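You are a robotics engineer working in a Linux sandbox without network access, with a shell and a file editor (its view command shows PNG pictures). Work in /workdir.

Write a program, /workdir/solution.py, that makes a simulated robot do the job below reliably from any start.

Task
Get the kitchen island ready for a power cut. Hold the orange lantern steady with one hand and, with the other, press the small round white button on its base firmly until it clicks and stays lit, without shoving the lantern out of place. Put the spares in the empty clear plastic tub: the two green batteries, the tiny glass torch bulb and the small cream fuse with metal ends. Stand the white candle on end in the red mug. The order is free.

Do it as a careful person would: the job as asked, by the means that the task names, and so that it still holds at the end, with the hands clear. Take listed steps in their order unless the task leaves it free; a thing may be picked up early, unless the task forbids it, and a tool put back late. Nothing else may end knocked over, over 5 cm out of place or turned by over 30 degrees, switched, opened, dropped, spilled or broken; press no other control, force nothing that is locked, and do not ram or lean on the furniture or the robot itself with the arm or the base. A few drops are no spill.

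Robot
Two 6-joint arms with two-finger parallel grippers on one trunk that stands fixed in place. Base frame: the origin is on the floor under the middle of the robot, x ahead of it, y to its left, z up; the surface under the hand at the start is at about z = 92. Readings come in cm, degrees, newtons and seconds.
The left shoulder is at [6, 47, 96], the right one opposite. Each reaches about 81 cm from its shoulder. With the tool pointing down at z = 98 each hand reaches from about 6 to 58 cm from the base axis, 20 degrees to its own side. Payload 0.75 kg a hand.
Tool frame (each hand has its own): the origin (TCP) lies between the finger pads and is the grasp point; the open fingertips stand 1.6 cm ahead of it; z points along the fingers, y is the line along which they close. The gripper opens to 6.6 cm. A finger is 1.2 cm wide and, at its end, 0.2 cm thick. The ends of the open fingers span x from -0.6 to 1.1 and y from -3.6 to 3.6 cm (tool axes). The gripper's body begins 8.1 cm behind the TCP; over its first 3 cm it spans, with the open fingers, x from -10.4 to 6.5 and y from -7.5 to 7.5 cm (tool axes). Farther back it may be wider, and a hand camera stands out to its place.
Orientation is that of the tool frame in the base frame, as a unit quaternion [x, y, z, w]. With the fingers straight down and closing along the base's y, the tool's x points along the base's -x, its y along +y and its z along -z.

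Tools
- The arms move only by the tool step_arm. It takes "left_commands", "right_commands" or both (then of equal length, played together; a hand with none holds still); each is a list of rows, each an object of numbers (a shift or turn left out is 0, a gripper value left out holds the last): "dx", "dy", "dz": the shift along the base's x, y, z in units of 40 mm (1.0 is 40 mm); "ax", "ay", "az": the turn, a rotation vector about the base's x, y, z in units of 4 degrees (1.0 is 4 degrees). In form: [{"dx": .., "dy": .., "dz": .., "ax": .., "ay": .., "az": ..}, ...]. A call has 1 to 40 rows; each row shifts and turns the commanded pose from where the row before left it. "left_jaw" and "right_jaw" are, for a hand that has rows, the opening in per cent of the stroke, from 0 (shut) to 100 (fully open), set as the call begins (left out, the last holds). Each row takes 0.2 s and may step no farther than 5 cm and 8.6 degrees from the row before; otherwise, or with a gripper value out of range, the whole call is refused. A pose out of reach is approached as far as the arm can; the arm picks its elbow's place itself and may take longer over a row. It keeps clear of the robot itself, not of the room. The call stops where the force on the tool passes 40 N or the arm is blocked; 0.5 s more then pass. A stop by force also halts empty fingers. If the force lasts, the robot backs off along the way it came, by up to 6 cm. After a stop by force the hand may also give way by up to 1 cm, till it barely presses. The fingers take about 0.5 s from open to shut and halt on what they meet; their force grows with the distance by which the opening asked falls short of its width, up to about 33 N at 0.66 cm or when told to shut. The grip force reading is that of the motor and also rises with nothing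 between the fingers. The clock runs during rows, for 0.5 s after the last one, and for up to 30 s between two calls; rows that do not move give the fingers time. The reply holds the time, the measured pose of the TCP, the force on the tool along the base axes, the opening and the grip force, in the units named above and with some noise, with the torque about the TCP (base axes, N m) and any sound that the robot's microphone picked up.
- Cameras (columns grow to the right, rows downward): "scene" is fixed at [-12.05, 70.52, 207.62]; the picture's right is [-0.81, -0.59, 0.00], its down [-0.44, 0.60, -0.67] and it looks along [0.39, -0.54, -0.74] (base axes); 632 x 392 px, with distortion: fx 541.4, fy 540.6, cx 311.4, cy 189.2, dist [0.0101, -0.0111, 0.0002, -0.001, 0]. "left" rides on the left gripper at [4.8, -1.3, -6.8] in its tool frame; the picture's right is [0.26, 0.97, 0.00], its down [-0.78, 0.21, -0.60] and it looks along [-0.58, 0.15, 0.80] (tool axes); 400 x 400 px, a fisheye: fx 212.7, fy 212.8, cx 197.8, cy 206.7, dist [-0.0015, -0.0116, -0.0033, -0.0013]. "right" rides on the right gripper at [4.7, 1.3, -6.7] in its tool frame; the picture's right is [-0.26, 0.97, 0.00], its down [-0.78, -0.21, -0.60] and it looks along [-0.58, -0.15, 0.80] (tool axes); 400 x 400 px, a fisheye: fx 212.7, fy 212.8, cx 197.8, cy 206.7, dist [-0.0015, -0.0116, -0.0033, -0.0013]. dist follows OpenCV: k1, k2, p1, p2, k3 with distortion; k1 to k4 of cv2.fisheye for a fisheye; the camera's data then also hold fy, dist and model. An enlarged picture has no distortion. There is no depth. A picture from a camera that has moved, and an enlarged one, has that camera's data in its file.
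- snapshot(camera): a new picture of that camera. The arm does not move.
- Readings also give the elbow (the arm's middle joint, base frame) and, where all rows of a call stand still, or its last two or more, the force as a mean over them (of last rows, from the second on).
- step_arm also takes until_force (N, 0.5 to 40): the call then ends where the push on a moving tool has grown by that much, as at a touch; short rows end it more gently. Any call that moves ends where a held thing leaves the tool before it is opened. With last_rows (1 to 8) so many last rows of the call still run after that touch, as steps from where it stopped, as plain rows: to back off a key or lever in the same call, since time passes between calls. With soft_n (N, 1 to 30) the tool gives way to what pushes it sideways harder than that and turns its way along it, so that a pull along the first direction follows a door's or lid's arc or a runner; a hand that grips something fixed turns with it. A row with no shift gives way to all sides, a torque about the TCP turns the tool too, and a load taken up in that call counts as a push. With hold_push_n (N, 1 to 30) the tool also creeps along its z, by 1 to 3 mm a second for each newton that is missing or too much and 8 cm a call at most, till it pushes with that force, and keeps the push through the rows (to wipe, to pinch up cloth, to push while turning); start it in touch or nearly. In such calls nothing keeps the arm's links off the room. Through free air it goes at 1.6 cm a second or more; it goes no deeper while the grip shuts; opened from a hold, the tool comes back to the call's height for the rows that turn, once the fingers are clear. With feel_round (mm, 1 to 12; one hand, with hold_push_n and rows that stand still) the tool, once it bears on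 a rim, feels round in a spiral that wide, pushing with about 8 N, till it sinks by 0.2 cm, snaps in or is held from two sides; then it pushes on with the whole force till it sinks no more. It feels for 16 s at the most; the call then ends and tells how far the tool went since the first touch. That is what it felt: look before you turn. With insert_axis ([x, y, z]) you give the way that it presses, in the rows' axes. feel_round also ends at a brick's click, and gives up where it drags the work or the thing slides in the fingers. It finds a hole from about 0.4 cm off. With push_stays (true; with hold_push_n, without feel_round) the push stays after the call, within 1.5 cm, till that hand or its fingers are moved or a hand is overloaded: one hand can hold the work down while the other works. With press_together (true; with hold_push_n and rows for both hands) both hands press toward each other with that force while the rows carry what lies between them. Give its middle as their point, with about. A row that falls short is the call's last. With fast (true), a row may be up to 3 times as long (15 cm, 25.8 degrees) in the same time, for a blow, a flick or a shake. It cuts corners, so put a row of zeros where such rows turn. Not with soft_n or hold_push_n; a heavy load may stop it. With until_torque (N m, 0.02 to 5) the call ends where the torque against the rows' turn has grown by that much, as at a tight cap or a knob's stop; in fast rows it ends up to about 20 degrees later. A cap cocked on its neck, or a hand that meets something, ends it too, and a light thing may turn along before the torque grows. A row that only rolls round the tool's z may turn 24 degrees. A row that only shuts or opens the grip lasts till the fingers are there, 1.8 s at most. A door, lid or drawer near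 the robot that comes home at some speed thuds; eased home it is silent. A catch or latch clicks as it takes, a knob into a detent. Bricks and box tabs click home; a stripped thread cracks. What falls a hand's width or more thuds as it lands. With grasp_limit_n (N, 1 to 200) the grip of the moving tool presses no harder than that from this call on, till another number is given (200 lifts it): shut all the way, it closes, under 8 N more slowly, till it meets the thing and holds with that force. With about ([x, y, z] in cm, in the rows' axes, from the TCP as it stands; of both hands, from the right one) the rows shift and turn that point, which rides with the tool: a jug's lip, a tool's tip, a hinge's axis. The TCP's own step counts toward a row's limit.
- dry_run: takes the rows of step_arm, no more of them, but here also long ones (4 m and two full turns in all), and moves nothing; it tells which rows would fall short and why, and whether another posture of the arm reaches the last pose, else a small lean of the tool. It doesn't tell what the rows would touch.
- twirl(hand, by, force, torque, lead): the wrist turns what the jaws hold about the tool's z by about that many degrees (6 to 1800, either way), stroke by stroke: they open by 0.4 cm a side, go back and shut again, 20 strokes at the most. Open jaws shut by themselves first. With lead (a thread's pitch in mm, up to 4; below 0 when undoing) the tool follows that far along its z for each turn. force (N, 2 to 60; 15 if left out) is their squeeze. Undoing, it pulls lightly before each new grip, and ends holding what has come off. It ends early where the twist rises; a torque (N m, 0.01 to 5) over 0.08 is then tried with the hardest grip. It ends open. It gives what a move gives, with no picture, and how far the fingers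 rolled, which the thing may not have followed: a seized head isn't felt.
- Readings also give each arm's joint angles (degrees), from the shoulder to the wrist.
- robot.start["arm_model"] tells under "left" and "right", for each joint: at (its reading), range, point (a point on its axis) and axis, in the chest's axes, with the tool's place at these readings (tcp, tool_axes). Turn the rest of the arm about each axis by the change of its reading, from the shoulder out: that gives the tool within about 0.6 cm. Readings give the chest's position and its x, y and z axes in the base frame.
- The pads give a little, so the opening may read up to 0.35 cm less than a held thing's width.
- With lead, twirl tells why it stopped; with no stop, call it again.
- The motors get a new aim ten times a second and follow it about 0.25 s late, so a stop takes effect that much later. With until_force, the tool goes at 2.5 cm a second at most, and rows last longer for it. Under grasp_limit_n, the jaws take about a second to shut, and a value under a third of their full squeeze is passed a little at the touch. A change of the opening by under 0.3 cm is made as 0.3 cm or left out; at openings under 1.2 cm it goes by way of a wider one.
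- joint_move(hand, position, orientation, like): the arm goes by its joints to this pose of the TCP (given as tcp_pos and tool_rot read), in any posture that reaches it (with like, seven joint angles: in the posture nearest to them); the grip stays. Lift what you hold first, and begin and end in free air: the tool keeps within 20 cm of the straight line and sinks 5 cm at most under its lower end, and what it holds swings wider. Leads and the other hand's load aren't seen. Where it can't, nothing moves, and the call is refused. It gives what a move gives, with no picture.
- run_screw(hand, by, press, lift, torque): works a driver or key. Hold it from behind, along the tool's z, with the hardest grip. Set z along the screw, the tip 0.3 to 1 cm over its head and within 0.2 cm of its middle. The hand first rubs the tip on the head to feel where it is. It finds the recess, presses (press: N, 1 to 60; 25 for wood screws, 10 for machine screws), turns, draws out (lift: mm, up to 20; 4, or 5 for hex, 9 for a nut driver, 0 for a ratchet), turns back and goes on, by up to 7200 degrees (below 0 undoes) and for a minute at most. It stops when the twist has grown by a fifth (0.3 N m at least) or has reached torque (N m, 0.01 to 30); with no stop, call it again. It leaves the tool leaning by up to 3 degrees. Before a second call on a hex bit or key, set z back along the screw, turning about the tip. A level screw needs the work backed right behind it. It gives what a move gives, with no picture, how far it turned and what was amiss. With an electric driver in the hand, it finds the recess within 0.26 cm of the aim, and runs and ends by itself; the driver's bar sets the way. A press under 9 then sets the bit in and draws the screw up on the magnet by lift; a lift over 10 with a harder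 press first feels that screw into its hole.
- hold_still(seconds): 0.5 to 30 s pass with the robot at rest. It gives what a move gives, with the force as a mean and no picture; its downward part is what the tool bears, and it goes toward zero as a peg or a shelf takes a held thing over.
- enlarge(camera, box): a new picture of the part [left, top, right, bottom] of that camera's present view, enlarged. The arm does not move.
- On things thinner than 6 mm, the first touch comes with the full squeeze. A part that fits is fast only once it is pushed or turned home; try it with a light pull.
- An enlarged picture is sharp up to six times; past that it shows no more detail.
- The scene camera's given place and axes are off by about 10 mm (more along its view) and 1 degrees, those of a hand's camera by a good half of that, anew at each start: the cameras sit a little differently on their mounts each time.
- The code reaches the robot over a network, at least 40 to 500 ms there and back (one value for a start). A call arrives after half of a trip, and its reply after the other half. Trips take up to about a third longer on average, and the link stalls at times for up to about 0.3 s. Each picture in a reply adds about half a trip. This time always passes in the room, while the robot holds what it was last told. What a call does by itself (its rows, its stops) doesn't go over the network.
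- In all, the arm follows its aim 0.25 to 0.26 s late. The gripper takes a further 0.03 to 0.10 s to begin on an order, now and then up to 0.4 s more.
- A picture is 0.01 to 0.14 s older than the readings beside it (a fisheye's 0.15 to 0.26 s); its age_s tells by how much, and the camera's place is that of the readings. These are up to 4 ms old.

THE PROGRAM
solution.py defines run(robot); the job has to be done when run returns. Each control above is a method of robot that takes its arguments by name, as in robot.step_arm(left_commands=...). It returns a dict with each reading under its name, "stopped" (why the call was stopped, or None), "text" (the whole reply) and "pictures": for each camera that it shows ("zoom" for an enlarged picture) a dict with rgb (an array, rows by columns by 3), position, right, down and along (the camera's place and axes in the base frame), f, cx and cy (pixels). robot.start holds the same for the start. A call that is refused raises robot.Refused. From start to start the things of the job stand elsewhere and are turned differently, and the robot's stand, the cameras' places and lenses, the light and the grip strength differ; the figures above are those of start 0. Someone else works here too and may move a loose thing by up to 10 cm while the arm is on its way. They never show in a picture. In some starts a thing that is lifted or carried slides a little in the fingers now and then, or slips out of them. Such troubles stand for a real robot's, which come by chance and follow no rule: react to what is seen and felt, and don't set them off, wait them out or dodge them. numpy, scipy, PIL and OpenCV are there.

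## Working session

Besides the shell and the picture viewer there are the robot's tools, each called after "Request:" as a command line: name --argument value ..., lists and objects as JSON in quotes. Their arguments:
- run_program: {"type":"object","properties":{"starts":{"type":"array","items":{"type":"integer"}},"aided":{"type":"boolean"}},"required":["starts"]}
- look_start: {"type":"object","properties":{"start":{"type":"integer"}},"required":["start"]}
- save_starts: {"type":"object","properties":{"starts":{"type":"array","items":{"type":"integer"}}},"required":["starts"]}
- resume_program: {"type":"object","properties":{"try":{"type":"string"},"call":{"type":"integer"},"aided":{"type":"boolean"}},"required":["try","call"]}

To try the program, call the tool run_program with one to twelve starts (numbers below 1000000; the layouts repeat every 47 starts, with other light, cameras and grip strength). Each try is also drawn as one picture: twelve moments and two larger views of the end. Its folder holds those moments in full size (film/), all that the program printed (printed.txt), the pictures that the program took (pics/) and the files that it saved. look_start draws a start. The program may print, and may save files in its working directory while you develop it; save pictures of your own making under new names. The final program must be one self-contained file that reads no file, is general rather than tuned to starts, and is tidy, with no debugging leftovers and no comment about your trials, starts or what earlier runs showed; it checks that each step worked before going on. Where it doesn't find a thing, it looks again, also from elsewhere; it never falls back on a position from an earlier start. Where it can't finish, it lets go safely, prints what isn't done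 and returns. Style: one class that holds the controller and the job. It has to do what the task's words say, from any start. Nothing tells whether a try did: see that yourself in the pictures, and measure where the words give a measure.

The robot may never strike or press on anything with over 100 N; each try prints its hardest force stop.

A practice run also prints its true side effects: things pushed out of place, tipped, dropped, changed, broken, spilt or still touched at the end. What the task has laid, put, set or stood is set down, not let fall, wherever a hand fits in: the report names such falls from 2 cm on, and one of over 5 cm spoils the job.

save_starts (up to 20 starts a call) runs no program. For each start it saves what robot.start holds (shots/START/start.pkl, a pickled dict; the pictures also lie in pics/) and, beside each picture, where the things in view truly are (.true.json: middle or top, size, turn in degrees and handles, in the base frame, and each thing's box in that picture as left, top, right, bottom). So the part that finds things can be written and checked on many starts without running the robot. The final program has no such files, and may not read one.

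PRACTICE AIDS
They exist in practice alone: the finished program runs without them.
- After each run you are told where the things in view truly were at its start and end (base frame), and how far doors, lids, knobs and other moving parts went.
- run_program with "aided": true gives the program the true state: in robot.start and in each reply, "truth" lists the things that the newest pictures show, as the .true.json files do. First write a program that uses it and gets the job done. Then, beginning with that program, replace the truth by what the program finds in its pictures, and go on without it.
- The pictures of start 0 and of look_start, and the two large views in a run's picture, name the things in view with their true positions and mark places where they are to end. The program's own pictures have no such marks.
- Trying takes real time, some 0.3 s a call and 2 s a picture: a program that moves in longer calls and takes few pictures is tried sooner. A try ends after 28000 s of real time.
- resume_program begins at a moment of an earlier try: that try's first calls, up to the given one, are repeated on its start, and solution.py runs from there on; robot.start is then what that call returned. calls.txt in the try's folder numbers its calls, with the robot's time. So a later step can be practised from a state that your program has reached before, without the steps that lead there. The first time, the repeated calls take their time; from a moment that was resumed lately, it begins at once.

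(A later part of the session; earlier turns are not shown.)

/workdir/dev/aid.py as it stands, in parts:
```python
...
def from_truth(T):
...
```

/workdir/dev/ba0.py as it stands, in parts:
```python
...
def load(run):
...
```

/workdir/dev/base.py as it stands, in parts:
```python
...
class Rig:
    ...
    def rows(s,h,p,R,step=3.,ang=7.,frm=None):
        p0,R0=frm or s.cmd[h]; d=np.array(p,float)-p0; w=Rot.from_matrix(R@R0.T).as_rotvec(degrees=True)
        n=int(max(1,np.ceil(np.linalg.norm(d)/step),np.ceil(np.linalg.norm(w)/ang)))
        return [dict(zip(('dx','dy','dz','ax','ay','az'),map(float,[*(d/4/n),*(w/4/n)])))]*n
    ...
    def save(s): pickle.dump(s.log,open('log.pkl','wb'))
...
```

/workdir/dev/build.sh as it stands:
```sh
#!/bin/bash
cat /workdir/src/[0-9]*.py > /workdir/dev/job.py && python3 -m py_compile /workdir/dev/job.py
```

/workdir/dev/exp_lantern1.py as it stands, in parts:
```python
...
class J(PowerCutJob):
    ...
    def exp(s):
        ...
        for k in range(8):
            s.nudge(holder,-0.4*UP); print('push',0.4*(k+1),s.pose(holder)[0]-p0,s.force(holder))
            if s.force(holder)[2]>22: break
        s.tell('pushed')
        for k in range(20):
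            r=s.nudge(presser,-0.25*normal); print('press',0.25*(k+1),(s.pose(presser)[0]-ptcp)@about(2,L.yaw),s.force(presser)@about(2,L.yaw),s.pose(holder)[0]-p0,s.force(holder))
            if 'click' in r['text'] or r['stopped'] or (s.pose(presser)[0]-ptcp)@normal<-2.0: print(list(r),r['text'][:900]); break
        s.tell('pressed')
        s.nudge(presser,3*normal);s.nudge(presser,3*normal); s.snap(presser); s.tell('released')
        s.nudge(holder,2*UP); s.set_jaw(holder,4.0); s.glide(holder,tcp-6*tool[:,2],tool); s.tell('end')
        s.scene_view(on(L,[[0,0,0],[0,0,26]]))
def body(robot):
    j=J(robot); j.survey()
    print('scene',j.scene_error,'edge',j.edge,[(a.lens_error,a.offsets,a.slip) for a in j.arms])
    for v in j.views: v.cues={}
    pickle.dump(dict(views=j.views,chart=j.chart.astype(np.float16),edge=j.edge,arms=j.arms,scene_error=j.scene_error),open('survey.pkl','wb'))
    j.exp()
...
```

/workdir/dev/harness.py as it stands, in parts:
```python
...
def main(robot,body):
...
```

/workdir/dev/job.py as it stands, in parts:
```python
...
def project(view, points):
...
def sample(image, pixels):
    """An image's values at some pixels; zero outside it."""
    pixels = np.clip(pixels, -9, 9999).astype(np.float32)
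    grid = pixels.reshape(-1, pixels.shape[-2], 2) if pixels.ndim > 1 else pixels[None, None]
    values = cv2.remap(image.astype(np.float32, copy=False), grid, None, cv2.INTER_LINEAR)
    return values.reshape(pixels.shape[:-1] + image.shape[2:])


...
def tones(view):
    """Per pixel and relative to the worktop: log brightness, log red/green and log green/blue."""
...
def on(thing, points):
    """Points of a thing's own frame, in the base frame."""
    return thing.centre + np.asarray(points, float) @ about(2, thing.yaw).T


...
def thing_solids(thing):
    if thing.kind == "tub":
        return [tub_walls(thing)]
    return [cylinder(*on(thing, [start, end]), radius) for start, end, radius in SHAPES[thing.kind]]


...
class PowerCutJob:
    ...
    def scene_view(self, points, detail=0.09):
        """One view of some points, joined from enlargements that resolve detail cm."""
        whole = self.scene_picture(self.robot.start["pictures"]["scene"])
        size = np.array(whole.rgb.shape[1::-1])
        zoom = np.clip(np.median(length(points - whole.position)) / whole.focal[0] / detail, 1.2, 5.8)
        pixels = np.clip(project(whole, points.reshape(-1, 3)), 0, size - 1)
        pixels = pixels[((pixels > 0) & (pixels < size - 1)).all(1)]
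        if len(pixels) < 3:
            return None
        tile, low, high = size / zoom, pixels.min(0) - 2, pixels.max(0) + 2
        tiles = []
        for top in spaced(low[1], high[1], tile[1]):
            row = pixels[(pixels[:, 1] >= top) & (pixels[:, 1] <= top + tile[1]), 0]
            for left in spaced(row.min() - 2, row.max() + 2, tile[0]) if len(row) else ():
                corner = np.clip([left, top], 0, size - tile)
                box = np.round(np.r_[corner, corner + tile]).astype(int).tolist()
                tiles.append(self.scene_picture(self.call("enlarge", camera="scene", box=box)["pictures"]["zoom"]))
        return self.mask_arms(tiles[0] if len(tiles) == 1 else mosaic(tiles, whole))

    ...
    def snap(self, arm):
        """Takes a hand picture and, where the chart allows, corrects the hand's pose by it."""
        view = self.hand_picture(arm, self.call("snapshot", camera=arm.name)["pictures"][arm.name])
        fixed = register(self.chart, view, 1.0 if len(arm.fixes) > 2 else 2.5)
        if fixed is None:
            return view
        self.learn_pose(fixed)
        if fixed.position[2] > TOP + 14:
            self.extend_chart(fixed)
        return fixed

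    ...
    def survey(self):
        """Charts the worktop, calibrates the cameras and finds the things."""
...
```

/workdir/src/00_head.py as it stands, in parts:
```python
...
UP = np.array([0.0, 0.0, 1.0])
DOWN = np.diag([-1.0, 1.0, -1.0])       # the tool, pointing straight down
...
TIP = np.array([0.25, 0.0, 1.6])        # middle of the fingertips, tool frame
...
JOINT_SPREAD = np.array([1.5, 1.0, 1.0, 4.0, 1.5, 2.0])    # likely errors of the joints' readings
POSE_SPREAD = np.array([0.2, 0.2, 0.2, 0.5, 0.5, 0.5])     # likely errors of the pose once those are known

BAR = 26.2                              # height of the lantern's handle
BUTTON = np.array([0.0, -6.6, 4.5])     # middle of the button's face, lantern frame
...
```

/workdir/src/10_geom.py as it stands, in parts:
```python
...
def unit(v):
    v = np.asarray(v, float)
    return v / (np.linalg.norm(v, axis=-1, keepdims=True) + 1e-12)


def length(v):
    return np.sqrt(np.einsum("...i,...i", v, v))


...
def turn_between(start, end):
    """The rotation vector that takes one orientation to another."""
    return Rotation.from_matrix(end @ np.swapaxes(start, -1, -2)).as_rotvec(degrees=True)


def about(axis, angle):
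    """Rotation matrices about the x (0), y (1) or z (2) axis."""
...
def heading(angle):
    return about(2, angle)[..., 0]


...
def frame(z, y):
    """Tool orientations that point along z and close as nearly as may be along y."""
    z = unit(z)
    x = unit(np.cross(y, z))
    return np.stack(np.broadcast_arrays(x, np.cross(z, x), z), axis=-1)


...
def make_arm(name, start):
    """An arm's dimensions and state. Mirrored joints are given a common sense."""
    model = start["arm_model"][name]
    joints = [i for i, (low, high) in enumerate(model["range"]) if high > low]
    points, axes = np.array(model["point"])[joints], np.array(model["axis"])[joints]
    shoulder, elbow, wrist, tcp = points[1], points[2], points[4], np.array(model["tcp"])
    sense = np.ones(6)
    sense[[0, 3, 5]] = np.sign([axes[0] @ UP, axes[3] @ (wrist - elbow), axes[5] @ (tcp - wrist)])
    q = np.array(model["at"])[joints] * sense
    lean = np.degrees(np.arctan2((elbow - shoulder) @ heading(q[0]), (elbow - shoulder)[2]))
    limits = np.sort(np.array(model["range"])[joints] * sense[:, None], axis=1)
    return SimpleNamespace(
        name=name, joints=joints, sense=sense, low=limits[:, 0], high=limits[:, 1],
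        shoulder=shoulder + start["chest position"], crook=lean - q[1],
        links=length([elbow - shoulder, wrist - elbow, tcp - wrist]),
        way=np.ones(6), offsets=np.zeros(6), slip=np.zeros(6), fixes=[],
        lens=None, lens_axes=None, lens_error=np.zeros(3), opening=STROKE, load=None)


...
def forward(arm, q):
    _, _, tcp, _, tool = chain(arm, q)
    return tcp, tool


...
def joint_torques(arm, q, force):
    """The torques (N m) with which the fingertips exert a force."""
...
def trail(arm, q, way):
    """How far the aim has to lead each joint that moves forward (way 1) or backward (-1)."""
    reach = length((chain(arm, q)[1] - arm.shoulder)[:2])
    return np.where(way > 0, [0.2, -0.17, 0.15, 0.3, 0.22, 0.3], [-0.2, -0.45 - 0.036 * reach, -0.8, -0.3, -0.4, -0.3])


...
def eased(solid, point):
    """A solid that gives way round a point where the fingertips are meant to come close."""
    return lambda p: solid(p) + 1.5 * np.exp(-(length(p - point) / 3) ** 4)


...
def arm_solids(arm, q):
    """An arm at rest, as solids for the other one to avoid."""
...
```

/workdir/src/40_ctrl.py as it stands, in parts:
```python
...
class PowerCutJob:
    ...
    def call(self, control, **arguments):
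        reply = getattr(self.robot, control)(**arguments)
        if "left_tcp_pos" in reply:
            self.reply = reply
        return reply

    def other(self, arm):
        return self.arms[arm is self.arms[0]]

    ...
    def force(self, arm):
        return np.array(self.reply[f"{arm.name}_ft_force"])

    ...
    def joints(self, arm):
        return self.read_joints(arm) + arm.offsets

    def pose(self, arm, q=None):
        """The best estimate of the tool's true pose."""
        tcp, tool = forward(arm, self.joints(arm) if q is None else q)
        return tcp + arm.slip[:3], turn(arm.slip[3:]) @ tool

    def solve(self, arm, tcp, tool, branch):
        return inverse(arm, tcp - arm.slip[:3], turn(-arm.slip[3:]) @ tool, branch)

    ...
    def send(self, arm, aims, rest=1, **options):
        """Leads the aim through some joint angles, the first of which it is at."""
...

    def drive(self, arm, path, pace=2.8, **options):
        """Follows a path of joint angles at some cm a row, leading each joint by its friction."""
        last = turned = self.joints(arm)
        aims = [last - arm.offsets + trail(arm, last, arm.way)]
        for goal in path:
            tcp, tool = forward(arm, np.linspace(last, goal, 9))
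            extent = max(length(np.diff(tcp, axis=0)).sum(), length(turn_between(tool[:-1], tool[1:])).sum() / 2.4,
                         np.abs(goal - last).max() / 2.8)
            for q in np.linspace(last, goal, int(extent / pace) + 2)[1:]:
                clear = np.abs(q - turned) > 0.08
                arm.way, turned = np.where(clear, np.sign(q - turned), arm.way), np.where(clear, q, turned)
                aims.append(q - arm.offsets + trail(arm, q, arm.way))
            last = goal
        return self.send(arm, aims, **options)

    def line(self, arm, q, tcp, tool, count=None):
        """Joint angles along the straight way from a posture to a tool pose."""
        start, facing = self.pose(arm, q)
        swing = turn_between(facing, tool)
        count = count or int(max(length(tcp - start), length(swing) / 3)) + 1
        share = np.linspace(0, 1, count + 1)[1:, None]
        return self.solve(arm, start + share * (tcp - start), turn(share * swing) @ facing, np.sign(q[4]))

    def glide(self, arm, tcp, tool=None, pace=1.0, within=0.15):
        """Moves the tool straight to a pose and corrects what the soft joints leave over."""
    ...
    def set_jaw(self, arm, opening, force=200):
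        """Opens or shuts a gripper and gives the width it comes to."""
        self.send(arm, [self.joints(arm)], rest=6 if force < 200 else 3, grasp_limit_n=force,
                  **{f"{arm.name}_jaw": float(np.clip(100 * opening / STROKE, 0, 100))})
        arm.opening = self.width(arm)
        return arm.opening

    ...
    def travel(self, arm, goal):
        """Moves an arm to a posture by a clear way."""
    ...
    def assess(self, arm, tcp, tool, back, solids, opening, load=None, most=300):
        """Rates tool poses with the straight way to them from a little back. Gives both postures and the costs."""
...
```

View /tmp/a.png

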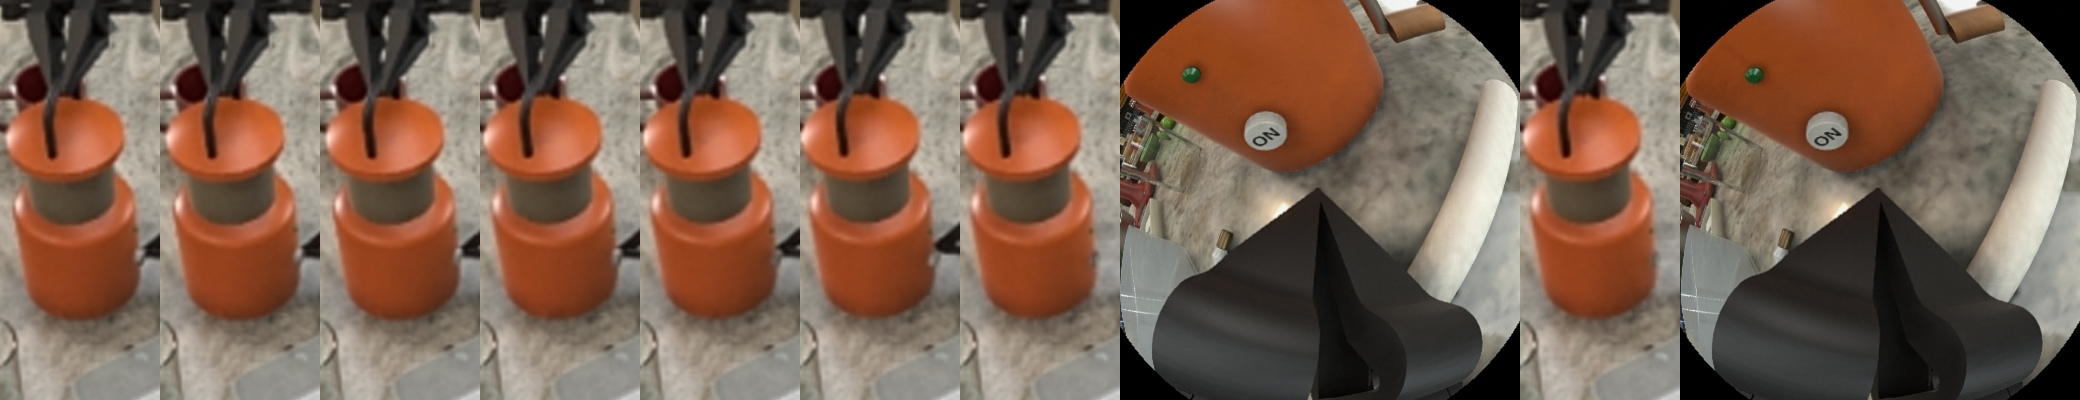

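```bash
cd /workdir && python3 - <<'EOF'
p='/workdir/src/00_head.py'; s=open(p).read()
s=s.replace('''POSE_SPREAD =''','''STIFFNESS = np.array([6.0, 2.6, 7.0, 1.2, 0.9, 0.4])       # of the joints, N m a degree
POSE_SPREAD =''')
open(p,'w').write(s)
p='/workdir/src/10_geom.py'; s=open(p).read()
s=s.replace("way=np.ones(6), offsets","way=np.ones(6), aim=None, burden=np.zeros(3), offsets")
open(p,'w').write(s)
p='/workdir/src/40_ctrl.py'; s=open(p).read()
a=s.index('    def drive('); b=s.index('    def line(')
s=s[:a]+'''    def aim_for(self, arm, q):
        """The aim that brings the soft joints to a posture, against their friction and the arm's burden."""
        return q - arm.offsets + trail(arm, q, arm.way) + joint_torques(arm, q, arm.burden) / STIFFNESS

    def drive(self, arm, path, pace=2.8, **options):
        """Follows a path of joint angles through free air at some cm a row."""
        last = turned = self.joints(arm)
        aims = [self.aim_for(arm, last)]
        for goal in path:
            tcp, tool = forward(arm, np.linspace(last, goal, 9))
            extent = max(length(np.diff(tcp, axis=0)).sum(), length(turn_between(tool[:-1], tool[1:])).sum() / 2.4,
                         np.abs(goal - last).max() / 2.8)
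            for q in np.linspace(last, goal, int(extent / pace) + 2)[1:]:
                clear = np.abs(q - turned) > 0.08
                arm.way, turned = np.where(clear, np.sign(q - turned), arm.way), np.where(clear, q, turned)
                aims.append(self.aim_for(arm, q))
            last = goal
        self.send(arm, aims, **options)
        arm.aim = self.aim_for(arm, self.joints(arm))

    def bear(self, arm, force, q=None):
        """Makes the fingertips exert a force on what they touch, at a posture or where they are."""
        q = self.joints(arm) if q is None else q
        change = joint_torques(arm, q, force - arm.burden)
        arm.way, arm.burden = np.where(np.abs(change) > 0.02, np.sign(change), arm.way), force
        aims, arm.aim = np.linspace(arm.aim, self.aim_for(arm, q), 4), self.aim_for(arm, q)
        return self.send(arm, aims, rest=2)

'''+s[b:]
open(p,'w').write(s)
EOF
dev/build.sh
cat > solution.py <<'EOF'
import sys; sys.path.insert(0,'/workdir/dev')
from job import *
import harness, pickle, aid
class J(PowerCutJob):
    def find_lantern(s,scene):
        s.things=aid.from_truth(s.robot.start['truth']); s.lantern=[t for t in s.things if t.kind=='lantern'][0]
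    def tell(s,what=''):
        r=s.call('snapshot',camera='scene'); T=r['truth']
        print('  truth',what,[(t['centre'],t.get('yaw'),t.get('tilt')) for t in T if 'wind-up' in t['name']], [t['now'] for t in T if 'switch' in t['name']])
        for t in aid.from_truth(T):
            if t.kind=='lantern': s.lantern.centre,s.lantern.yaw=t.centre,t.yaw
    def blob(s,v):
        L=s.lantern; g=np.arange(-2.5,2.5,0.05); P=np.stack(np.broadcast_arrays(g[:,None],-6.25,4.5+g[None]),-1)
        px=project(v,on(L,P)); t=sample(tones(v),px); m=((t[...,1]<0.3)&(sample(v.seen,px)>0.9)).astype(np.uint8)
        n,lab,st,c=cv2.connectedComponentsWithStats(m); k=1+np.argmin(length(c[1:]-50)+100*(st[1:,4]<300))
        print('blob',(c[k][::-1]-50)*0.05,st[k,4]*0.0025); d=(c[k][::-1]-50)*0.05
        return on(L,BUTTON+[d[0],0,d[1]])
    def exp(s):
        L=s.lantern; rnd=s.random; best=None
        normal=heading(L.yaw-90); button=on(L,BUTTON)
        for holder in s.arms:
            presser=s.other(holder); n=2500
            tools=about(2,L.yaw)@about(0,rnd.uniform(-90,90,n))@about(1,rnd.uniform(-70,70,n))@DOWN@about(2,180*rnd.integers(0,2,n))
            tcp=on(L,[0,0,BAR])-0.3*tools[...,2]
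            q,pre,cost=s.assess(holder,tcp,tools,-5*tools[...,2],s.solids(holder),4.0); cost=cost+1+tools[:,2,2]; i=cost.argmin()
            if not np.isfinite(cost[i]): continue
            z=unit(-normal+rnd.normal(0,0.5,(n,3))); z=z[z@-normal>0.57]; pt=frame(z,rnd.normal(size=z.shape)); ptcp=button-pt@TIP
            solids=s.solids(presser,[L])+[eased(x,button) for x in thing_solids(L)]+arm_solids(holder,q[i])
            q2,pre2,c2=s.assess(presser,ptcp,pt,3*normal,solids,0); c2=c2+2*(1+z@normal)+2*np.maximum(0.2+pt[...,0]@-normal,0); j=c2.argmin()
            print(holder.name,cost[i],c2[j],q[i],q2[j],z[j]@normal)
            if np.isfinite(c2[j]) and (best is None or cost[i]+c2[j]<best[0]): best=(cost[i]+c2[j],holder,tcp[i],tools[i],pre[i],ptcp[j],pt[j],pre2[j])
        _,holder,tcp,tool,pre,ptcp,pt,pre2=best; presser=s.other(holder)
        print('tool',tool[:,2])
        s.set_jaw(holder,4.0); s.travel(holder,pre); v=s.snap(holder); print('reg',v.points is not None)
        s.glide(holder,tcp,tool); print('width',s.set_jaw(holder,0)); s.tell('gripped')
        p0,R0=s.pose(holder); q0=s.joints(holder)
        def rep(w): print(w,s.pose(holder)[0]-p0,turn_between(R0,s.pose(holder)[1]),'dq',s.joints(holder)-q0,s.force(holder))
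        for f in (2,4,6,8,10,12,14):
            s.bear(holder,f*UP,q0); rep(('lift',f))
            if s.pose(holder)[0][2]-p0[2]>0.35: break
        s.tell('lifted')
        s.bear(holder,0*UP,q0); rep('down'); s.tell('down')
        s.set_jaw(presser,0); s.travel(presser,pre2); v=s.snap(presser); print('reg',v.points is not None)
        for f in (5,10,15,20):
            s.bear(holder,-f*UP,q0); rep(('push',f))
        s.tell('pushed'); normal=heading(L.yaw-90)
        v=s.snap(presser); button=s.blob(v); ptcp=button-pt@TIP
        s.glide(presser,ptcp+0.8*normal,pt);s.glide(presser,ptcp+0.1*normal,pt,within=0.1); v=s.snap(presser); print('reg',v.points is not None,s.force(presser)@about(2,L.yaw))
        def tip(): p,R=s.pose(presser); return (p+R@TIP-button)@about(2,L.yaw)
        for f in range(2,32,3):
            q=s.solve(presser,ptcp-(tip()[1]+0.1)*normal,pt,np.sign(pre2[4]))
            try: s.bear(presser,-f*normal,q)
            except Setback as e: print(e); break
            print('press',f,tip(),s.force(presser)@about(2,L.yaw),s.pose(holder)[0]-p0); s.tell()
            if tip()[1]>1.2: break
        s.bear(presser,0*UP); s.glide(presser,ptcp+4*normal,pt); s.snap(presser); s.tell('released')
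        s.bear(holder,0*UP); s.set_jaw(holder,4.0); s.glide(holder,tcp-6*tool[:,2],tool); s.tell('end')
        s.scene_view(on(L,[[0,0,0],[0,0,26]]))
def body(robot):
    j=J(robot); j.survey()
    print('scene',j.scene_error,'edge',j.edge)
    for v in j.views: v.cues={}
    pickle.dump(dict(views=j.views,chart=j.chart.astype(np.float16),edge=j.edge,arms=j.arms,scene_error=j.scene_error),open('survey.pkl','wb'))
    j.exp()
def run(robot): harness.main(robot,body)
EOF
sed -i 's/        pixels = np.clip(project(whole, points.reshape(-1, 3)), 0, size - 1)/        pixels = np.clip(project(whole, points.reshape(-1, 3)), 0, size - 1)/; s/        if len(pixels) < 3:/        if not len(pixels):/' src/50_see.py; dev/build.sh
```

```text
(no output)
```

Request:
run_program --starts '[15,20,28]' --aided true

```text
start 15: the program ran to its end; ended at 64 s after 38 calls; force stops 1, the hardest at 40 N; side effects: lantern is still touched; picture: runs/011_start15/film.png
truly, at the start (base frame, cm): wind-up lantern middle [52.7, -5.7, 105.4], turned -114.0 degrees; lantern switch middle [46.9, -3.2, 96.5], slid to -0.0 (shut 0.0, open 0.4); torch battery middle [67.7, 26.6, 95.0], turned 74.0 degrees; food tub middle [64.8, 16.3, 95.5], turned -100.0 degrees; torch battery middle [59.2, 41.0, 95.0], turned -150.0 degrees; torch bulb middle [53.9, 8.5, 92.6], turned -176.0 degrees; cartridge fuse middle [49.2, 31.3, 92.7], turned 22.0 degrees; household candle middle [51.7, -23.7, 93.0], turned -178.0 degrees; red mug middle [64.2, -35.3, 96.5], turned -133.0 degrees; lantern crank middle [49.1, -13.9, 95.5], turned to 0.0 degrees (shut 0.0, open 360.0)
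truly, at the end (base frame, cm): wind-up lantern middle [52.6, -5.1, 105.7], turned -112.0 degrees; lantern switch middle [46.9, -2.4, 96.7], slid to -0.0 (shut 0.0, open 0.4); torch battery middle [67.7, 26.6, 95.0], turned 74.0 degrees; food tub middle [64.8, 16.3, 95.5], turned -100.0 degrees; torch battery middle [59.2, 41.0, 95.0], turned -150.0 degrees; torch bulb middle [53.9, 8.5, 92.6], turned -176.0 degrees; cartridge fuse middle [49.2, 31.3, 92.7], turned 22.0 degrees; household candle middle [51.7, -23.7, 93.0], turned -178.0 degrees; red mug middle [64.2, -35.3, 96.5], turned -133.0 degrees; lantern crank middle [49.6, -13.0, 95.3], turned to 0.0 degrees (shut 0.0, open 360.0); island gadget cupboard left drawer middle [61.8, -10.4, 76.8], slid to 0.0 (shut 0.0, open 30.0); juice glass middle [78.0, 5.0, 96.8], turned 90.0 degrees; juice glass middle [77.0, -18.0, 96.8], turned 90.0 degrees; coconut piece middle [78.7, 19.3, 93.1], turned 96.0 degrees; island bowl cupboard right drawer middle [61.8, 30.4, 76.8], slid to 0.0 (shut 0.0, open 30.0); coconut piece middle [78.7, 24.7, 93.1], turned 105.0 degrees
truly, parts that move: lantern switch slides from 0 (shut) to 4 (open) mm: -0 at the start, -0 to -0 on the way, -0 at the end; lantern crank turns from 0 (shut) to 360 (open) degrees: 0 at the start, 0 to 0 on the way, 0 at the end; island bowl cupboard right drawer slides from 0 (shut) to 300 (open) mm: 0 at the start, 0 to 0 on the way, 0 at the end; island gadget cupboard right drawer slides from 0 (shut) to 300 (open) mm: 0 at the start, 0 to 0 on the way, 0 at the end; island gadget cupboard left drawer slides from 0 (shut) to 300 (open) mm: 0 at the start, 0 to 0 on the way, 0 at the end
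ob.py", line 642, in send
    raise Setback(f"the {arm.name} arm was stopped: {reply['stopped']}")
job.Setback: the right arm was stopped: stopped in row 5 (right hand): the force on the tool passed its limit at 40 N (the readings are from after the stop); the commanded pose is now the measured one

start 20: the program ran to its end; ended at 86 s after 44 calls; force stops 0; side effects: lantern is still touched; picture: runs/011_start20/film.png
truly, at the start (base frame, cm): wind-up lantern middle [56.8, 4.1, 105.4], turned -120.0 degrees; torch battery middle [53.2, 35.9, 95.0], turned -124.0 degrees; food tub middle [59.0, 24.0, 95.5], turned -6.0 degrees; torch battery middle [56.3, 44.5, 95.0], turned 59.0 degrees; torch bulb middle [41.6, 7.2, 92.6], turned -114.0 degrees; cartridge fuse middle [42.4, 27.7, 92.7], turned -94.0 degrees; household candle middle [43.4, -15.8, 93.0], turned 162.0 degrees; red mug middle [58.6, -19.6, 96.5], turned -45.0 degrees
truly, at the end (base frame, cm): wind-up lantern middle [56.7, 4.0, 105.4], turned -119.0 degrees; lantern switch middle [51.2, 7.1, 96.5], slid to -0.0 (shut 0.0, open 0.4); torch battery middle [53.2, 35.9, 95.0], turned -124.0 degrees; food tub middle [59.0, 24.0, 95.5], turned -6.0 degrees; torch battery middle [56.3, 44.5, 95.0], turned 59.0 degrees; torch bulb middle [41.6, 7.2, 92.6], turned -114.0 degrees; cartridge fuse middle [42.4, 27.7, 92.7], turned -94.0 degrees; household candle middle [43.4, -15.8, 93.0], turned 162.0 degrees; red mug middle [58.6, -19.6, 96.5], turned -45.0 degrees; lantern crank middle [52.5, -3.8, 95.5], turned to 0.0 degrees (shut 0.0, open 360.0); juice glass middle [73.0, 5.0, 96.8], turned 90.0 degrees; coconut piece middle [73.7, 19.3, 93.1], turned 96.0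 degrees; coconut piece middle [73.7, 24.7, 93.1], turned 105.0 degrees; prep dish middle [76.0, 22.0, 93.2], turned 90.0 degrees; coconut piece middle [78.3, 19.3, 93.1], turned 78.0 degrees; coconut piece middle [78.3, 24.7, 93.1], turned 87.0 degrees
truly, parts that move: lantern switch slides from 0 (shut) to 4 (open) mm: -0 at the start, -0 to -0 on the way, -0 at the end; lantern crank turns from 0 (shut) to 360 (open) degrees: 0 at the start, 0 to 0 on the way, 0 at the end; island gadget cupboard right drawer slides from 0 (shut) to 300 (open) mm: 0 at the start, 0 to 0 on the way, 0 at the end; island gadget cupboard left drawer slides from 0 (shut) to 300 (open) mm: 0 at the start, 0 to 0 on the way, 0 at the end; island bowl cupboard right drawer slides from 0 (shut) to 300 (open) mm: 0 at the start, 0 to 0 on the way, 0 at the end
 return _wrapfunc(a, 'argmin', axis=axis, out=out, **kwds)
    return bound(*args, **kwds)
ValueError: attempt to get argmin of an empty sequence

start 28: the program ran to its end; ended at 73 s after 47 calls; force stops 0; side effects: lantern is still touched; picture: runs/011_start28/film.png
truly, at the start (base frame, cm): wind-up lantern middle [48.6, -10.5, 105.4], turned -177.0 degrees; lantern switch middle [48.3, -4.2, 96.5], slid to -0.0 (shut 0.0, open 0.4); torch battery middle [36.9, 39.1, 95.0], turned -169.0 degrees; food tub middle [49.7, 20.5, 95.5], turned -177.0 degrees; torch battery middle [54.0, 31.2, 95.0], turned -139.0 degrees; torch bulb middle [47.1, 11.2, 92.6], turned -51.0 degrees; cartridge fuse middle [31.4, 24.4, 92.7], turned -152.0 degrees; household candle middle [34.2, -6.7, 93.0], turned 164.0 degrees; red mug middle [44.9, -33.2, 96.5], turned 9.0 degrees; lantern crank middle [39.7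, -10.9, 95.5], turned to 0.0 degrees (shut 0.0, open 360.0); island gadget cupboard right drawer middle [46.8, -51.7, 76.8], slid to 0.0 (shut 0.0, open 30.0); fried plantain piece middle [67.6, -38.4, 93.9], turned 90.0 degrees; coconut piece middle [63.7, 19.3, 93.1], turned 96.0 degrees; coconut piece middle [63.7, 24.7, 93.1], turned 105.0 degrees
truly, at the end (base frame, cm): wind-up lantern middle [49.5, -10.7, 105.7], turned 179.0 degrees; lantern switch middle [50.0, -4.1, 96.9], slid to -0.0 (shut 0.0, open 0.4); torch battery middle [36.9, 39.1, 95.0], turned -169.0 degrees; food tub middle [49.7, 20.5, 95.5], turned -177.0 degrees; torch battery middle [54.0, 31.2, 95.0], turned -139.0 degrees; torch bulb middle [47.1, 11.2, 92.6], turned -51.0 degrees; cartridge fuse middle [31.4, 24.4, 92.7], turned -152.0 degrees; household candle middle [34.2, -6.7, 93.0], turned 164.0 degrees; red mug middle [44.9, -33.2, 96.5], turned 9.0 degrees; lantern crank middle [41.1, -10.3, 95.3], turned to -0.0 degrees (shut 0.0, open 360.0); juice glass middle [63.0, 5.0, 96.8], turned 90.0 degrees; juice glass middle [62.0, -18.0, 96.8], turned 90.0 degrees; coconut piece middle [63.7, 19.3, 93.1], turned 96.0 degrees; coconut piece middle [68.3, 19.3, 93.1], turned 78.0 degrees; prep dish middle [66.0, 22.0, 93.2], turned 90.0 degrees; coconut piece middle [63.7, 24.7, 93.1], turned 105.0 degrees
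truly, parts that move: lantern switch slides from 0 (shut) to 4 (open) mm: -0 at the start, -0 to -0 on the way, -0 at the end; lantern crank turns from 0 (shut) to 360 (open) degrees: 0 at the start, 0 to 0 on the way, -0 at the end; island gadget cupboard right drawer slides from 0 (shut) to 300 (open) mm: 0 at the start, 0 to 0 on the way, 0 at the end; island gadget cupboard left drawer slides from 0 (shut) to 300 (open) mm: 0 at the start, 0 to 0 on the way, 0 at the end
 return _wrapfunc(a, 'argmin', axis=axis, out=out, **kwds)
    return bound(*args, **kwds)
ValueError: attempt to get argmin of an empty sequence
```

```bash
cd /workdir && cat runs/011_start{15,20,28}/log.txt | cut -c1-220
```

```text
scene [ 0.5   0.46 -0.02 -0.15 -0.74  0.52] edge 44.84
left 1.265148292117984 0.4239200675905695 [-48.13  38.06  33.04  -1.81  40.53 -97.98] [ 67.15  50.01  54.18 -72.93  84.72 124.7 ] -0.9520718305978033
right 0.9460290202711088 0.5152204968063961 [ 41.61  25.93  43.55  -0.56  59.15 144.16] [ -63.55   34.99   75.19   70.15   44.77 -131.17] -0.8715341586671593
tool [ 0.59  0.51 -0.63]
reg True
width 0.96
  truth gripped [([52.6, -5.7, 105.4], -113.0, 0)] [-0.0]
('lift', 2) [ 0.09 -0.01  0.1 ] [ 0.26 -0.14  0.03] dq [-0.12  0.03 -0.09  0.22 -0.21 -0.13] [11.9 10.9  2.9]
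('lift', 4) [ 0.11 -0.01  0.13] [ 0.32 -0.22  0.03] dq [-0.13  0.01 -0.06  0.23 -0.33 -0.15] [ 9.2  9.5 -4.4]
('lift', 6) [ 0.07 -0.04  0.52] [ 0.64 -0.64  0.07] dq [-0.13 -0.21 -0.21  0.23 -0.49 -0.2 ] [ -4.9  -4.4 -20.1]
  truth lifted [([52.9, -5.1, 105.9], -112.0, 3)] [-0.0]
down [0.06 0.22 0.2 ] [ 0.6  -0.5   0.21] dq [ 0.05  0.05 -0.04  0.24 -0.78 -0.14] [6.7 8.3 9.5]
  truth down [([52.8, -5.0, 105.6], -112.0, 2)] [-0.0]
reg False
('push', 5) [-0.18  0.07  0.21] [ 0.44 -0.15  0.28] dq [ 0.06 -0.43  0.5   0.38 -0.47 -0.16] [2.  3.4 9.8]
   STOPPED 38 stopped in row 5 (right hand): the force on the tool passed its limit at 40 N (the readings are from after the stop); the commanded pose is now the measured one
Traceback (most recent call last):
  File "/workdir/dev/harness.py", line 34, in main
    try: body(rec)
         ~~~~^^^^^
  File "solution.py", line 64, in body
    j.exp()
    ~~~~~^^
  File "solution.py", line 45, in exp
    s.bear(holder,-f*UP,q0); rep(('push',f))
    ~~~~~~^^^^^^^^^^^^^^^^^
  File "/workdir/dev/job.py", line 671, in bear
    return self.send(arm, aims, rest=2)
           ~~~~~~~~~^^^^^^^^^^^^^^^^^^^
  File "/workdir/dev/job.py", line 642, in send
    raise Setback(f"the {arm.name} arm was stopped: {reply['stopped']}")
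job.Setback: the right arm was stopped: stopped in row 5 (right hand): the force on the tool passed its limit at 40 N (the readings are from after the stop); the commanded pose is now the measured one
real time 101 cpu 7
scene [-0.06  0.92 -1.28 -0.43 -0.75  0.38] edge 40.28
left 1.0628863360318768 1.0546303239764026 [-39.    30.19  42.04  -5.01  47.09  88.91] [ 63.96  53.94  45.03 -71.51  55.29 132.93] -0.7414829106505131
right 2.050161832007431 0.5371475738541608 [ 44.5   42.9   26.55   3.77  38.48 -40.67] [-53.57  24.68  96.51  92.55  36.53 -90.95] -0.8792121387678279
tool [ 0.63 -0.6  -0.49]
reg False
width 0.97
  truth gripped [([56.8, 4.1, 105.4], -119.0, 0)] [-0.0]
('lift', 2) [ 0.03 -0.04  0.  ] [ 0.13 -0.36  0.27] dq [-0.17 -0.02  0.13  0.72 -0.33 -0.4 ] [-11.2  10.3 -13.3]
('lift', 4) [ 0.02 -0.04  0.2 ] [-0.03 -0.62  0.24] dq [-0.18 -0.11  0.09  0.71 -0.49 -0.34] [-18.7  16.2 -21.2]
('lift', 6) [ 0.03 -0.06  0.52] [-0.42 -0.74  0.35] dq [-0.18 -0.01 -0.52  0.71 -0.34 -0.6 ] [-15.8  12.1 -24.3]
  truth lifted [([56.9, 3.9, 106.0], -119.0, 1)] [-0.0]
down [ 0.04 -0.18 -0.02] [ 0.04 -0.19  0.15] dq [-0.22  0.38 -0.55  0.54  0.03 -0.41] [ 3.7 -3.3  9.3]
  truth down [([56.8, 4.0, 105.4], -119.0, 0)] [-0.0]
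reg True
('push', 5) [ 0.02 -0.16 -0.02] [ 0.11 -0.23  0.02] dq [-0.18  0.29 -0.4   0.39 -0.   -0.16] [10.6 -9.6 20.9]
('push', 10) [-0.   -0.14 -0.01] [ 0.25 -0.27  0.09] dq [-0.23  0.27 -0.43  0.63  0.1  -0.27] [ 8.5 -7.1 24.8]
('push', 15) [-0.   -0.12 -0.02] [ 0.25 -0.27  0.09] dq [-0.21  0.21 -0.31  0.61  0.04 -0.25] [ 2.3 -2.8 22.8]
('push', 20) [-0.07 -0.07  0.01] [ 0.49 -0.05 -0.03] dq [-0.19  0.23 -0.61  0.5   0.64 -0.09] [-6.4  5.7 22.4]
  truth pushed [([56.8, 4.0, 105.4], -119.0, 0)] [-0.0]
Traceback (most recent call last):
  File "/workdir/dev/harness.py", line 34, in main
    try: body(rec)
         ~~~~^^^^^
  File "solution.py", line 64, in body
    j.exp()
    ~~~~~^^
  File "solution.py", line 47, in exp
    v=s.snap(presser); button=s.blob(v); ptcp=button-pt@TIP
                              ~~~~~~^^^
  File "solution.py", line 15, in blob
    n,lab,st,c=cv2.connectedComponentsWithStats(m); k=1+np.argmin(length(c[1:]-50)+100*(st[1:,4]<300))
                                                        ~~~~~~~~~^^^^^^^^^^^^^^^^^^^^^^^^^^^^^^^^^^^^^
ValueError: attempt to get argmin of an empty sequence
real time 142 cpu 9
scene [-0.68 -0.06 -0.76 -0.53 -0.56 -0.31] edge 30.32
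left 1.4329571381389856 inf [-54.5   38.48  35.48   6.75  33.01  95.09] [ 61.61  72.27  11.23 -69.41 124.2  -75.11] -0.8520695413805439
right 0.7493458828481999 0.5551866011490415 [  37.79   20.84   45.3     7.82   75.93 -137.51] [-36.96  40.71  65.21 -67.53  50.23  78.44] -0.8873439853011944
tool [ 0.4   0.48 -0.78]
reg False
width 0.95
  truth gripped [([48.6, -10.2, 105.5], -177.0, 1)] [-0.0]
('lift', 2) [-0.04 -0.01  0.04] [-0.13 -0.02  0.08] dq [ 0.04  0.03 -0.17 -0.08  0.21 -0.06] [ 4.4  2.6 -1.7]
('lift', 4) [0.02 0.04 0.12] [-0.01 -0.49 -0.01] dq [ 0.14 -0.13  0.11 -0.33 -0.36 -0.04] [10.4  6.6 -0.4]
('lift', 6) [0.07 0.16 0.18] [ 0.31 -0.77  0.11] dq [ 0.16 -0.17  0.23 -0.19 -0.85 -0.17] [11.2  7.9 -1.3]
('lift', 8) [0.09 0.17 0.28] [ 0.55 -0.91  0.13] dq [ 0.11 -0.23  0.26 -0.05 -1.06 -0.23] [10.2  8.  -7.1]
('lift', 10) [0.09 0.18 0.64] [ 0.93 -1.24 -0.01] dq [ 0.13 -0.29 -0.19 -0.07 -1.07 -0.04] [  2.9   0.9 -16.2]
  truth lifted [([49.4, -9.7, 106.2], -178.0, 4)] [-0.0]
down [ 0.25 -0.16  0.11] [-0.01 -1.06 -0.14] dq [-0.1  -0.45  0.78 -0.52 -1.12 -0.4 ] [-1.3 -2.2  0.7]
  truth down [([49.4, -10.1, 105.7], -178.0, 3)] [-0.0]
reg True
('push', 5) [ 0.27 -0.32  0.11] [-0.36 -0.91 -0.19] dq [-0.2  -0.34  0.46 -0.66 -0.56 -0.44] [12.1  7.2 23. ]
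('push', 10) [ 0.25 -0.36  0.11] [-0.55 -0.94  0.  ] dq [-0.22 -0.33  0.38 -0.67 -0.37 -0.69] [ 0.4 -1.4 13.5]
('push', 15) [ 0.22 -0.26 -0.75] [-1.63  0.13  0.19] dq [-0.06  0.38  0.36 -0.85  0.46 -0.68] [-1.6 -1.4 14.8]
('push', 20) [ 0.06 -0.22 -1.27] [-2.42  0.89  0.59] dq [ 0.06  0.64  0.56 -0.83  1.11 -0.92] [ 5.8  4.5 30.5]
  truth pushed [([49.5, -10.7, 105.7], 179.0, 3)] [-0.0]
Traceback (most recent call last):
  File "/workdir/dev/harness.py", line 34, in main
    try: body(rec)
         ~~~~^^^^^
  File "solution.py", line 64, in body
    j.exp()
    ~~~~~^^
  File "solution.py", line 47, in exp
    v=s.snap(presser); button=s.blob(v); ptcp=button-pt@TIP
                              ~~~~~~^^^
  File "solution.py", line 15, in blob
    n,lab,st,c=cv2.connectedComponentsWithStats(m); k=1+np.argmin(length(c[1:]-50)+100*(st[1:,4]<300))
                                                        ~~~~~~~~~^^^^^^^^^^^^^^^^^^^^^^^^^^^^^^^^^^^^^
ValueError: attempt to get argmin of an empty sequence
real time 123 cpu 9
```

```bash
cd /workdir && cat > dev/lastpics.py <<'EOF'
import sys,pickle; sys.path.insert(0,'/workdir/dev')
import numpy as np, cv2
from PIL import Image
n=int(sys.argv[1]); rows=[]
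for run in sys.argv[2:]:
    log=pickle.load(open(run+'/log.pkl','rb'))
    P=[(i,k['camera'],list(r['pictures'].values())[0]['rgb']) for i,(m,k,r) in enumerate(log) if m in('snapshot','enlarge') and k['camera']!='scene'][-n:]
    ims=[cv2.putText(p.copy(),f'{i}{c[0]}',(2,16),0,0.6,(0,255,0),2) for i,c,p in P]
    rows+=ims+[np.zeros((400,400,3),np.uint8)]*(n-len(ims))
c=min(5,len(rows)) if n>2 else 4
while len(rows)%c: rows.append(np.zeros((400,400,3),np.uint8))
Image.fromarray(np.vstack([np.hstack(rows[i:i+c]) for i in range(0,len(rows),c)])).save('/tmp/a.png')
EOF
python3 dev/lastpics.py 2 runs/011_start20 runs/011_start28
```

```text
(no output)
```

View /tmp/a.png

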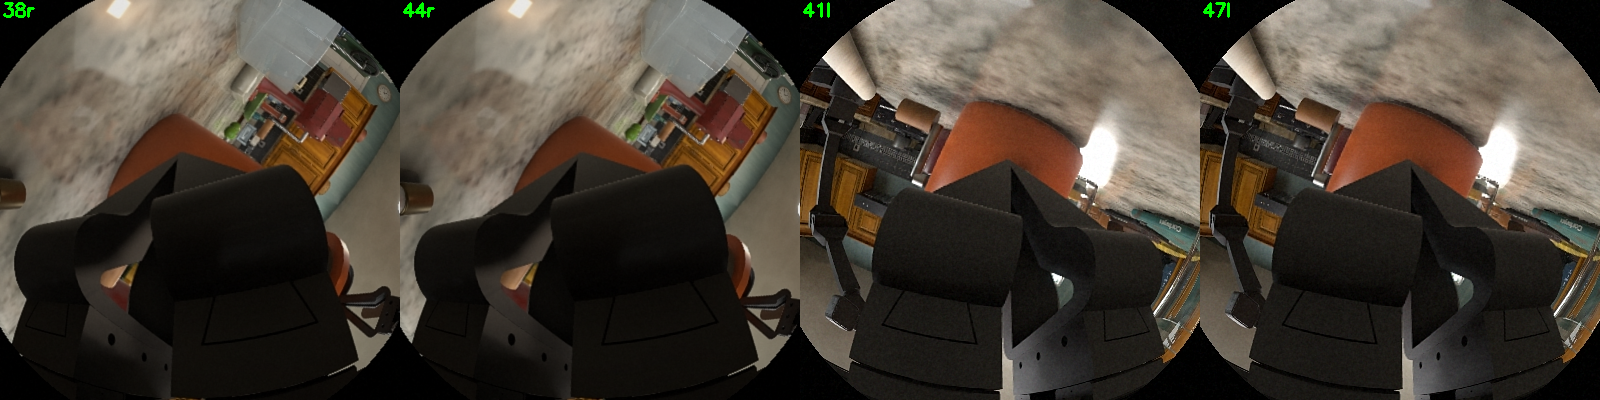

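```bash
cd /workdir && python3 - <<'EOF'
p='solution.py'; s=open(p).read()
s=s.replace("2*np.maximum(0.2+pt[...,0]@-normal,0)","8*np.maximum(0.1-pt[...,0]@-normal,0)")
a=s.index("        for f in (2,4,6"); b=s.index("        s.set_jaw(presser,0)")
s=s[:a]+s[b:]
s=s.replace("for f in (5,10,15,20)","for f in (6,12)").replace("range(2,32,3)","range(3,30,2)")
open(p,'w').write(s)
EOF
```

```text
(no output)
```

Request:
run_program --starts '[5,18]' --aided true

```text
start 5: the program ran to its end; ended at 74 s after 36 calls; force stops 1, the hardest at 40 N; side effects: lantern is still touched; picture: runs/012_start5/film.png
truly, at the start (base frame, cm): wind-up lantern middle [50.2, 7.1, 105.4], turned -100.0 degrees; torch battery middle [39.3, 42.9, 95.0], turned 106.0 degrees; food tub middle [54.6, 30.9, 95.5], turned 1.0 degrees; torch battery middle [45.3, 43.3, 95.0], turned 118.0 degrees; torch bulb middle [57.2, 17.9, 92.6], turned -115.0 degrees; cartridge fuse middle [38.2, 34.9, 92.7], turned -45.0 degrees; household candle middle [38.7, -11.3, 93.0], turned -155.0 degrees; red mug middle [44.6, -29.8, 96.5], turned -123.0 degrees; lantern crank middle [48.7, -1.7, 95.5], turned to 0.0 degrees (shut 0.0, open 360.0); island gadget cupboard right drawer middle [51.8, -46.6, 76.8], slid to 0.0 (shut 0.0, open 30.0)
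truly, at the end (base frame, cm): wind-up lantern middle [50.2, 7.1, 105.5], turned -100.0 degrees; lantern switch middle [43.9, 8.2, 96.5], slid to -0.0 (shut 0.0, open 0.4); torch battery middle [39.3, 42.9, 95.0], turned 106.0 degrees; food tub middle [54.6, 30.9, 95.5], turned 1.0 degrees; torch battery middle [45.3, 43.3, 95.0], turned 118.0 degrees; torch bulb middle [57.2, 17.9, 92.6], turned -115.0 degrees; cartridge fuse middle [38.2, 34.9, 92.7], turned -45.0 degrees; household candle middle [38.7, -11.3, 93.0], turned -155.0 degrees; red mug middle [44.6, -29.8, 96.5], turned -123.0 degrees; lantern crank middle [48.7, -1.7, 95.5], turned to -0.0 degrees (shut 0.0, open 360.0); island gadget cupboard left drawer middle [51.8, -5.3, 76.8], slid to 0.0 (shut 0.0, open 30.0); juice glass middle [68.0, 10.0, 96.8], turned 90.0 degrees; coconut piece middle [68.7, 24.3, 93.1], turned 96.0 degrees; juice glass middle [67.0, -13.0, 96.8], turned 90.0 degrees; island bowl cupboard right drawer middle [51.8, 35.4, 76.8], slid to 0.0 (shut 0.0, open 30.0); coconut piece middle [68.7, 29.7, 93.1], turned 105.0 degrees
truly, parts that move: lantern crank turns from 0 (shut) to 360 (open) degrees: 0 at the start, 0 to 0 on the way, -0 at the end; island gadget cupboard right drawer slides from 0 (shut) to 300 (open) mm: 0 at the start, 0 to 0 on the way, 0 at the end; lantern switch slides from 0 (shut) to 4 (open) mm: -0 at the start, -0 to -0 on the way, -0 at the end; island gadget cupboard left drawer slides from 0 (shut) to 300 (open) mm: 0 at the start, 0 to 0 on the way, 0 at the end; island bowl cupboard right drawer slides from 0 (shut) to 300 (open) mm: 0 at the start, 0 to 0 on the way, 0 at the end
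/job.py", line 642, in send
    raise Setback(f"the {arm.name} arm was stopped: {reply['stopped']}")
job.Setback: the left arm was stopped: stopped in row 4 (left hand): the force on the tool passed its limit at 40 N (the readings are from after the stop); the commanded pose is now the measured one

start 18: the program ran to its end; ended at 120 s after 76 calls; force stops 2, the hardest at 40 N; side effects: lantern is still touched; picture: runs/012_start18/film.png
truly, at the start (base frame, cm): wind-up lantern middle [55.2, -17.1, 105.4], turned -110.0 degrees; lantern switch middle [49.2, -14.9, 96.5], slid to -0.0 (shut 0.0, open 0.4); torch battery middle [43.8, 28.9, 95.0], turned 62.0 degrees; food tub middle [56.5, 10.2, 95.5], turned -80.0 degrees; torch battery middle [48.6, 21.5, 95.0], turned -150.0 degrees; torch bulb middle [37.6, -7.4, 92.6], turned 53.0 degrees; cartridge fuse middle [37.1, 20.6, 92.7], turned -131.0 degrees; household candle middle [50.9, -32.8, 93.1], turned -75.0 degrees; red mug middle [52.8, -46.4, 96.5], turned 40.0 degrees; lantern crank middle [52.1, -25.4, 95.5], turned to 0.1 degrees (shut 0.0, open 360.0); sugar cane stick middle [64.2, 43.0, 93.4], turned -176.0 degrees; sugar cane stick middle [67.8, 43.0, 93.4], turned -4.0 degrees; juice glass middle [67.0, -33.0, 96.8], turned 90.0 degrees
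truly, at the end (base frame, cm): wind-up lantern middle [56.2, -15.5, 106.1], turned -105.0 degrees; lantern switch middle [50.6, -12.5, 97.2], slid to -0.0 (shut 0.0, open 0.4); torch battery middle [43.8, 28.9, 95.0], turned 62.0 degrees; food tub middle [56.5, 10.2, 95.5], turned -80.0 degrees; torch battery middle [48.6, 21.5, 95.0], turned -150.0 degrees; cartridge fuse middle [37.1, 20.6, 92.7], turned -131.0 degrees; household candle middle [50.9, -32.8, 93.1], turned -75.0 degrees; red mug middle [52.8, -46.4, 96.5], turned 40.0 degrees; lantern crank middle [54.4, -22.6, 94.9], turned to 0.1 degrees (shut 0.0, open 360.0); juice glass middle [68.0, -10.0, 96.8], turned 90.0 degrees; island gadget cupboard left drawer middle [51.8, -25.3, 76.8], slid to 0.0 (shut 0.0, open 30.0); coconut piece middle [68.7, 4.3, 93.1], turned 96.0 degrees; juice glass middle [67.0, -33.0, 96.8], turned 90.0 degrees; coconut piece middle [68.7, 9.7, 93.1], turned 105.0 degrees; prep dish middle [71.0, 7.0, 93.2], turned 90.0 degrees; coconut piece middle [73.3, 4.3, 93.1], turned 78.0 degrees
truly, parts that move: lantern switch slides from 0 (shut) to 4 (open) mm: -0 at the start, -0 to 4 on the way, -0 at the end; lantern crank turns from 0 (shut) to 360 (open) degrees: 0.1 at the start, 0 to 0.1 on the way, 0.1 at the end; island bowl cupboard left drawer slides from 0 (shut) to 300 (open) mm: 0 at the start, 0 to 0 on the way, 0 at the end; island bowl cupboard right drawer slides from 0 (shut) to 300 (open) mm: 0 at the start, 0 to 0 on the way, 0 at the end; island gadget cupboard left drawer slides from 0 (shut) to 300 (open) mm: 0 at the start, 0 to 0 on the way, 0 at the end
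ob.py", line 642, in send
    raise Setback(f"the {arm.name} arm was stopped: {reply['stopped']}")
job.Setback: the right arm was stopped: stopped in row 3 (right hand): the force on the tool passed its limit at 40 N (the readings are from after the stop); the commanded pose is now the measured one
```

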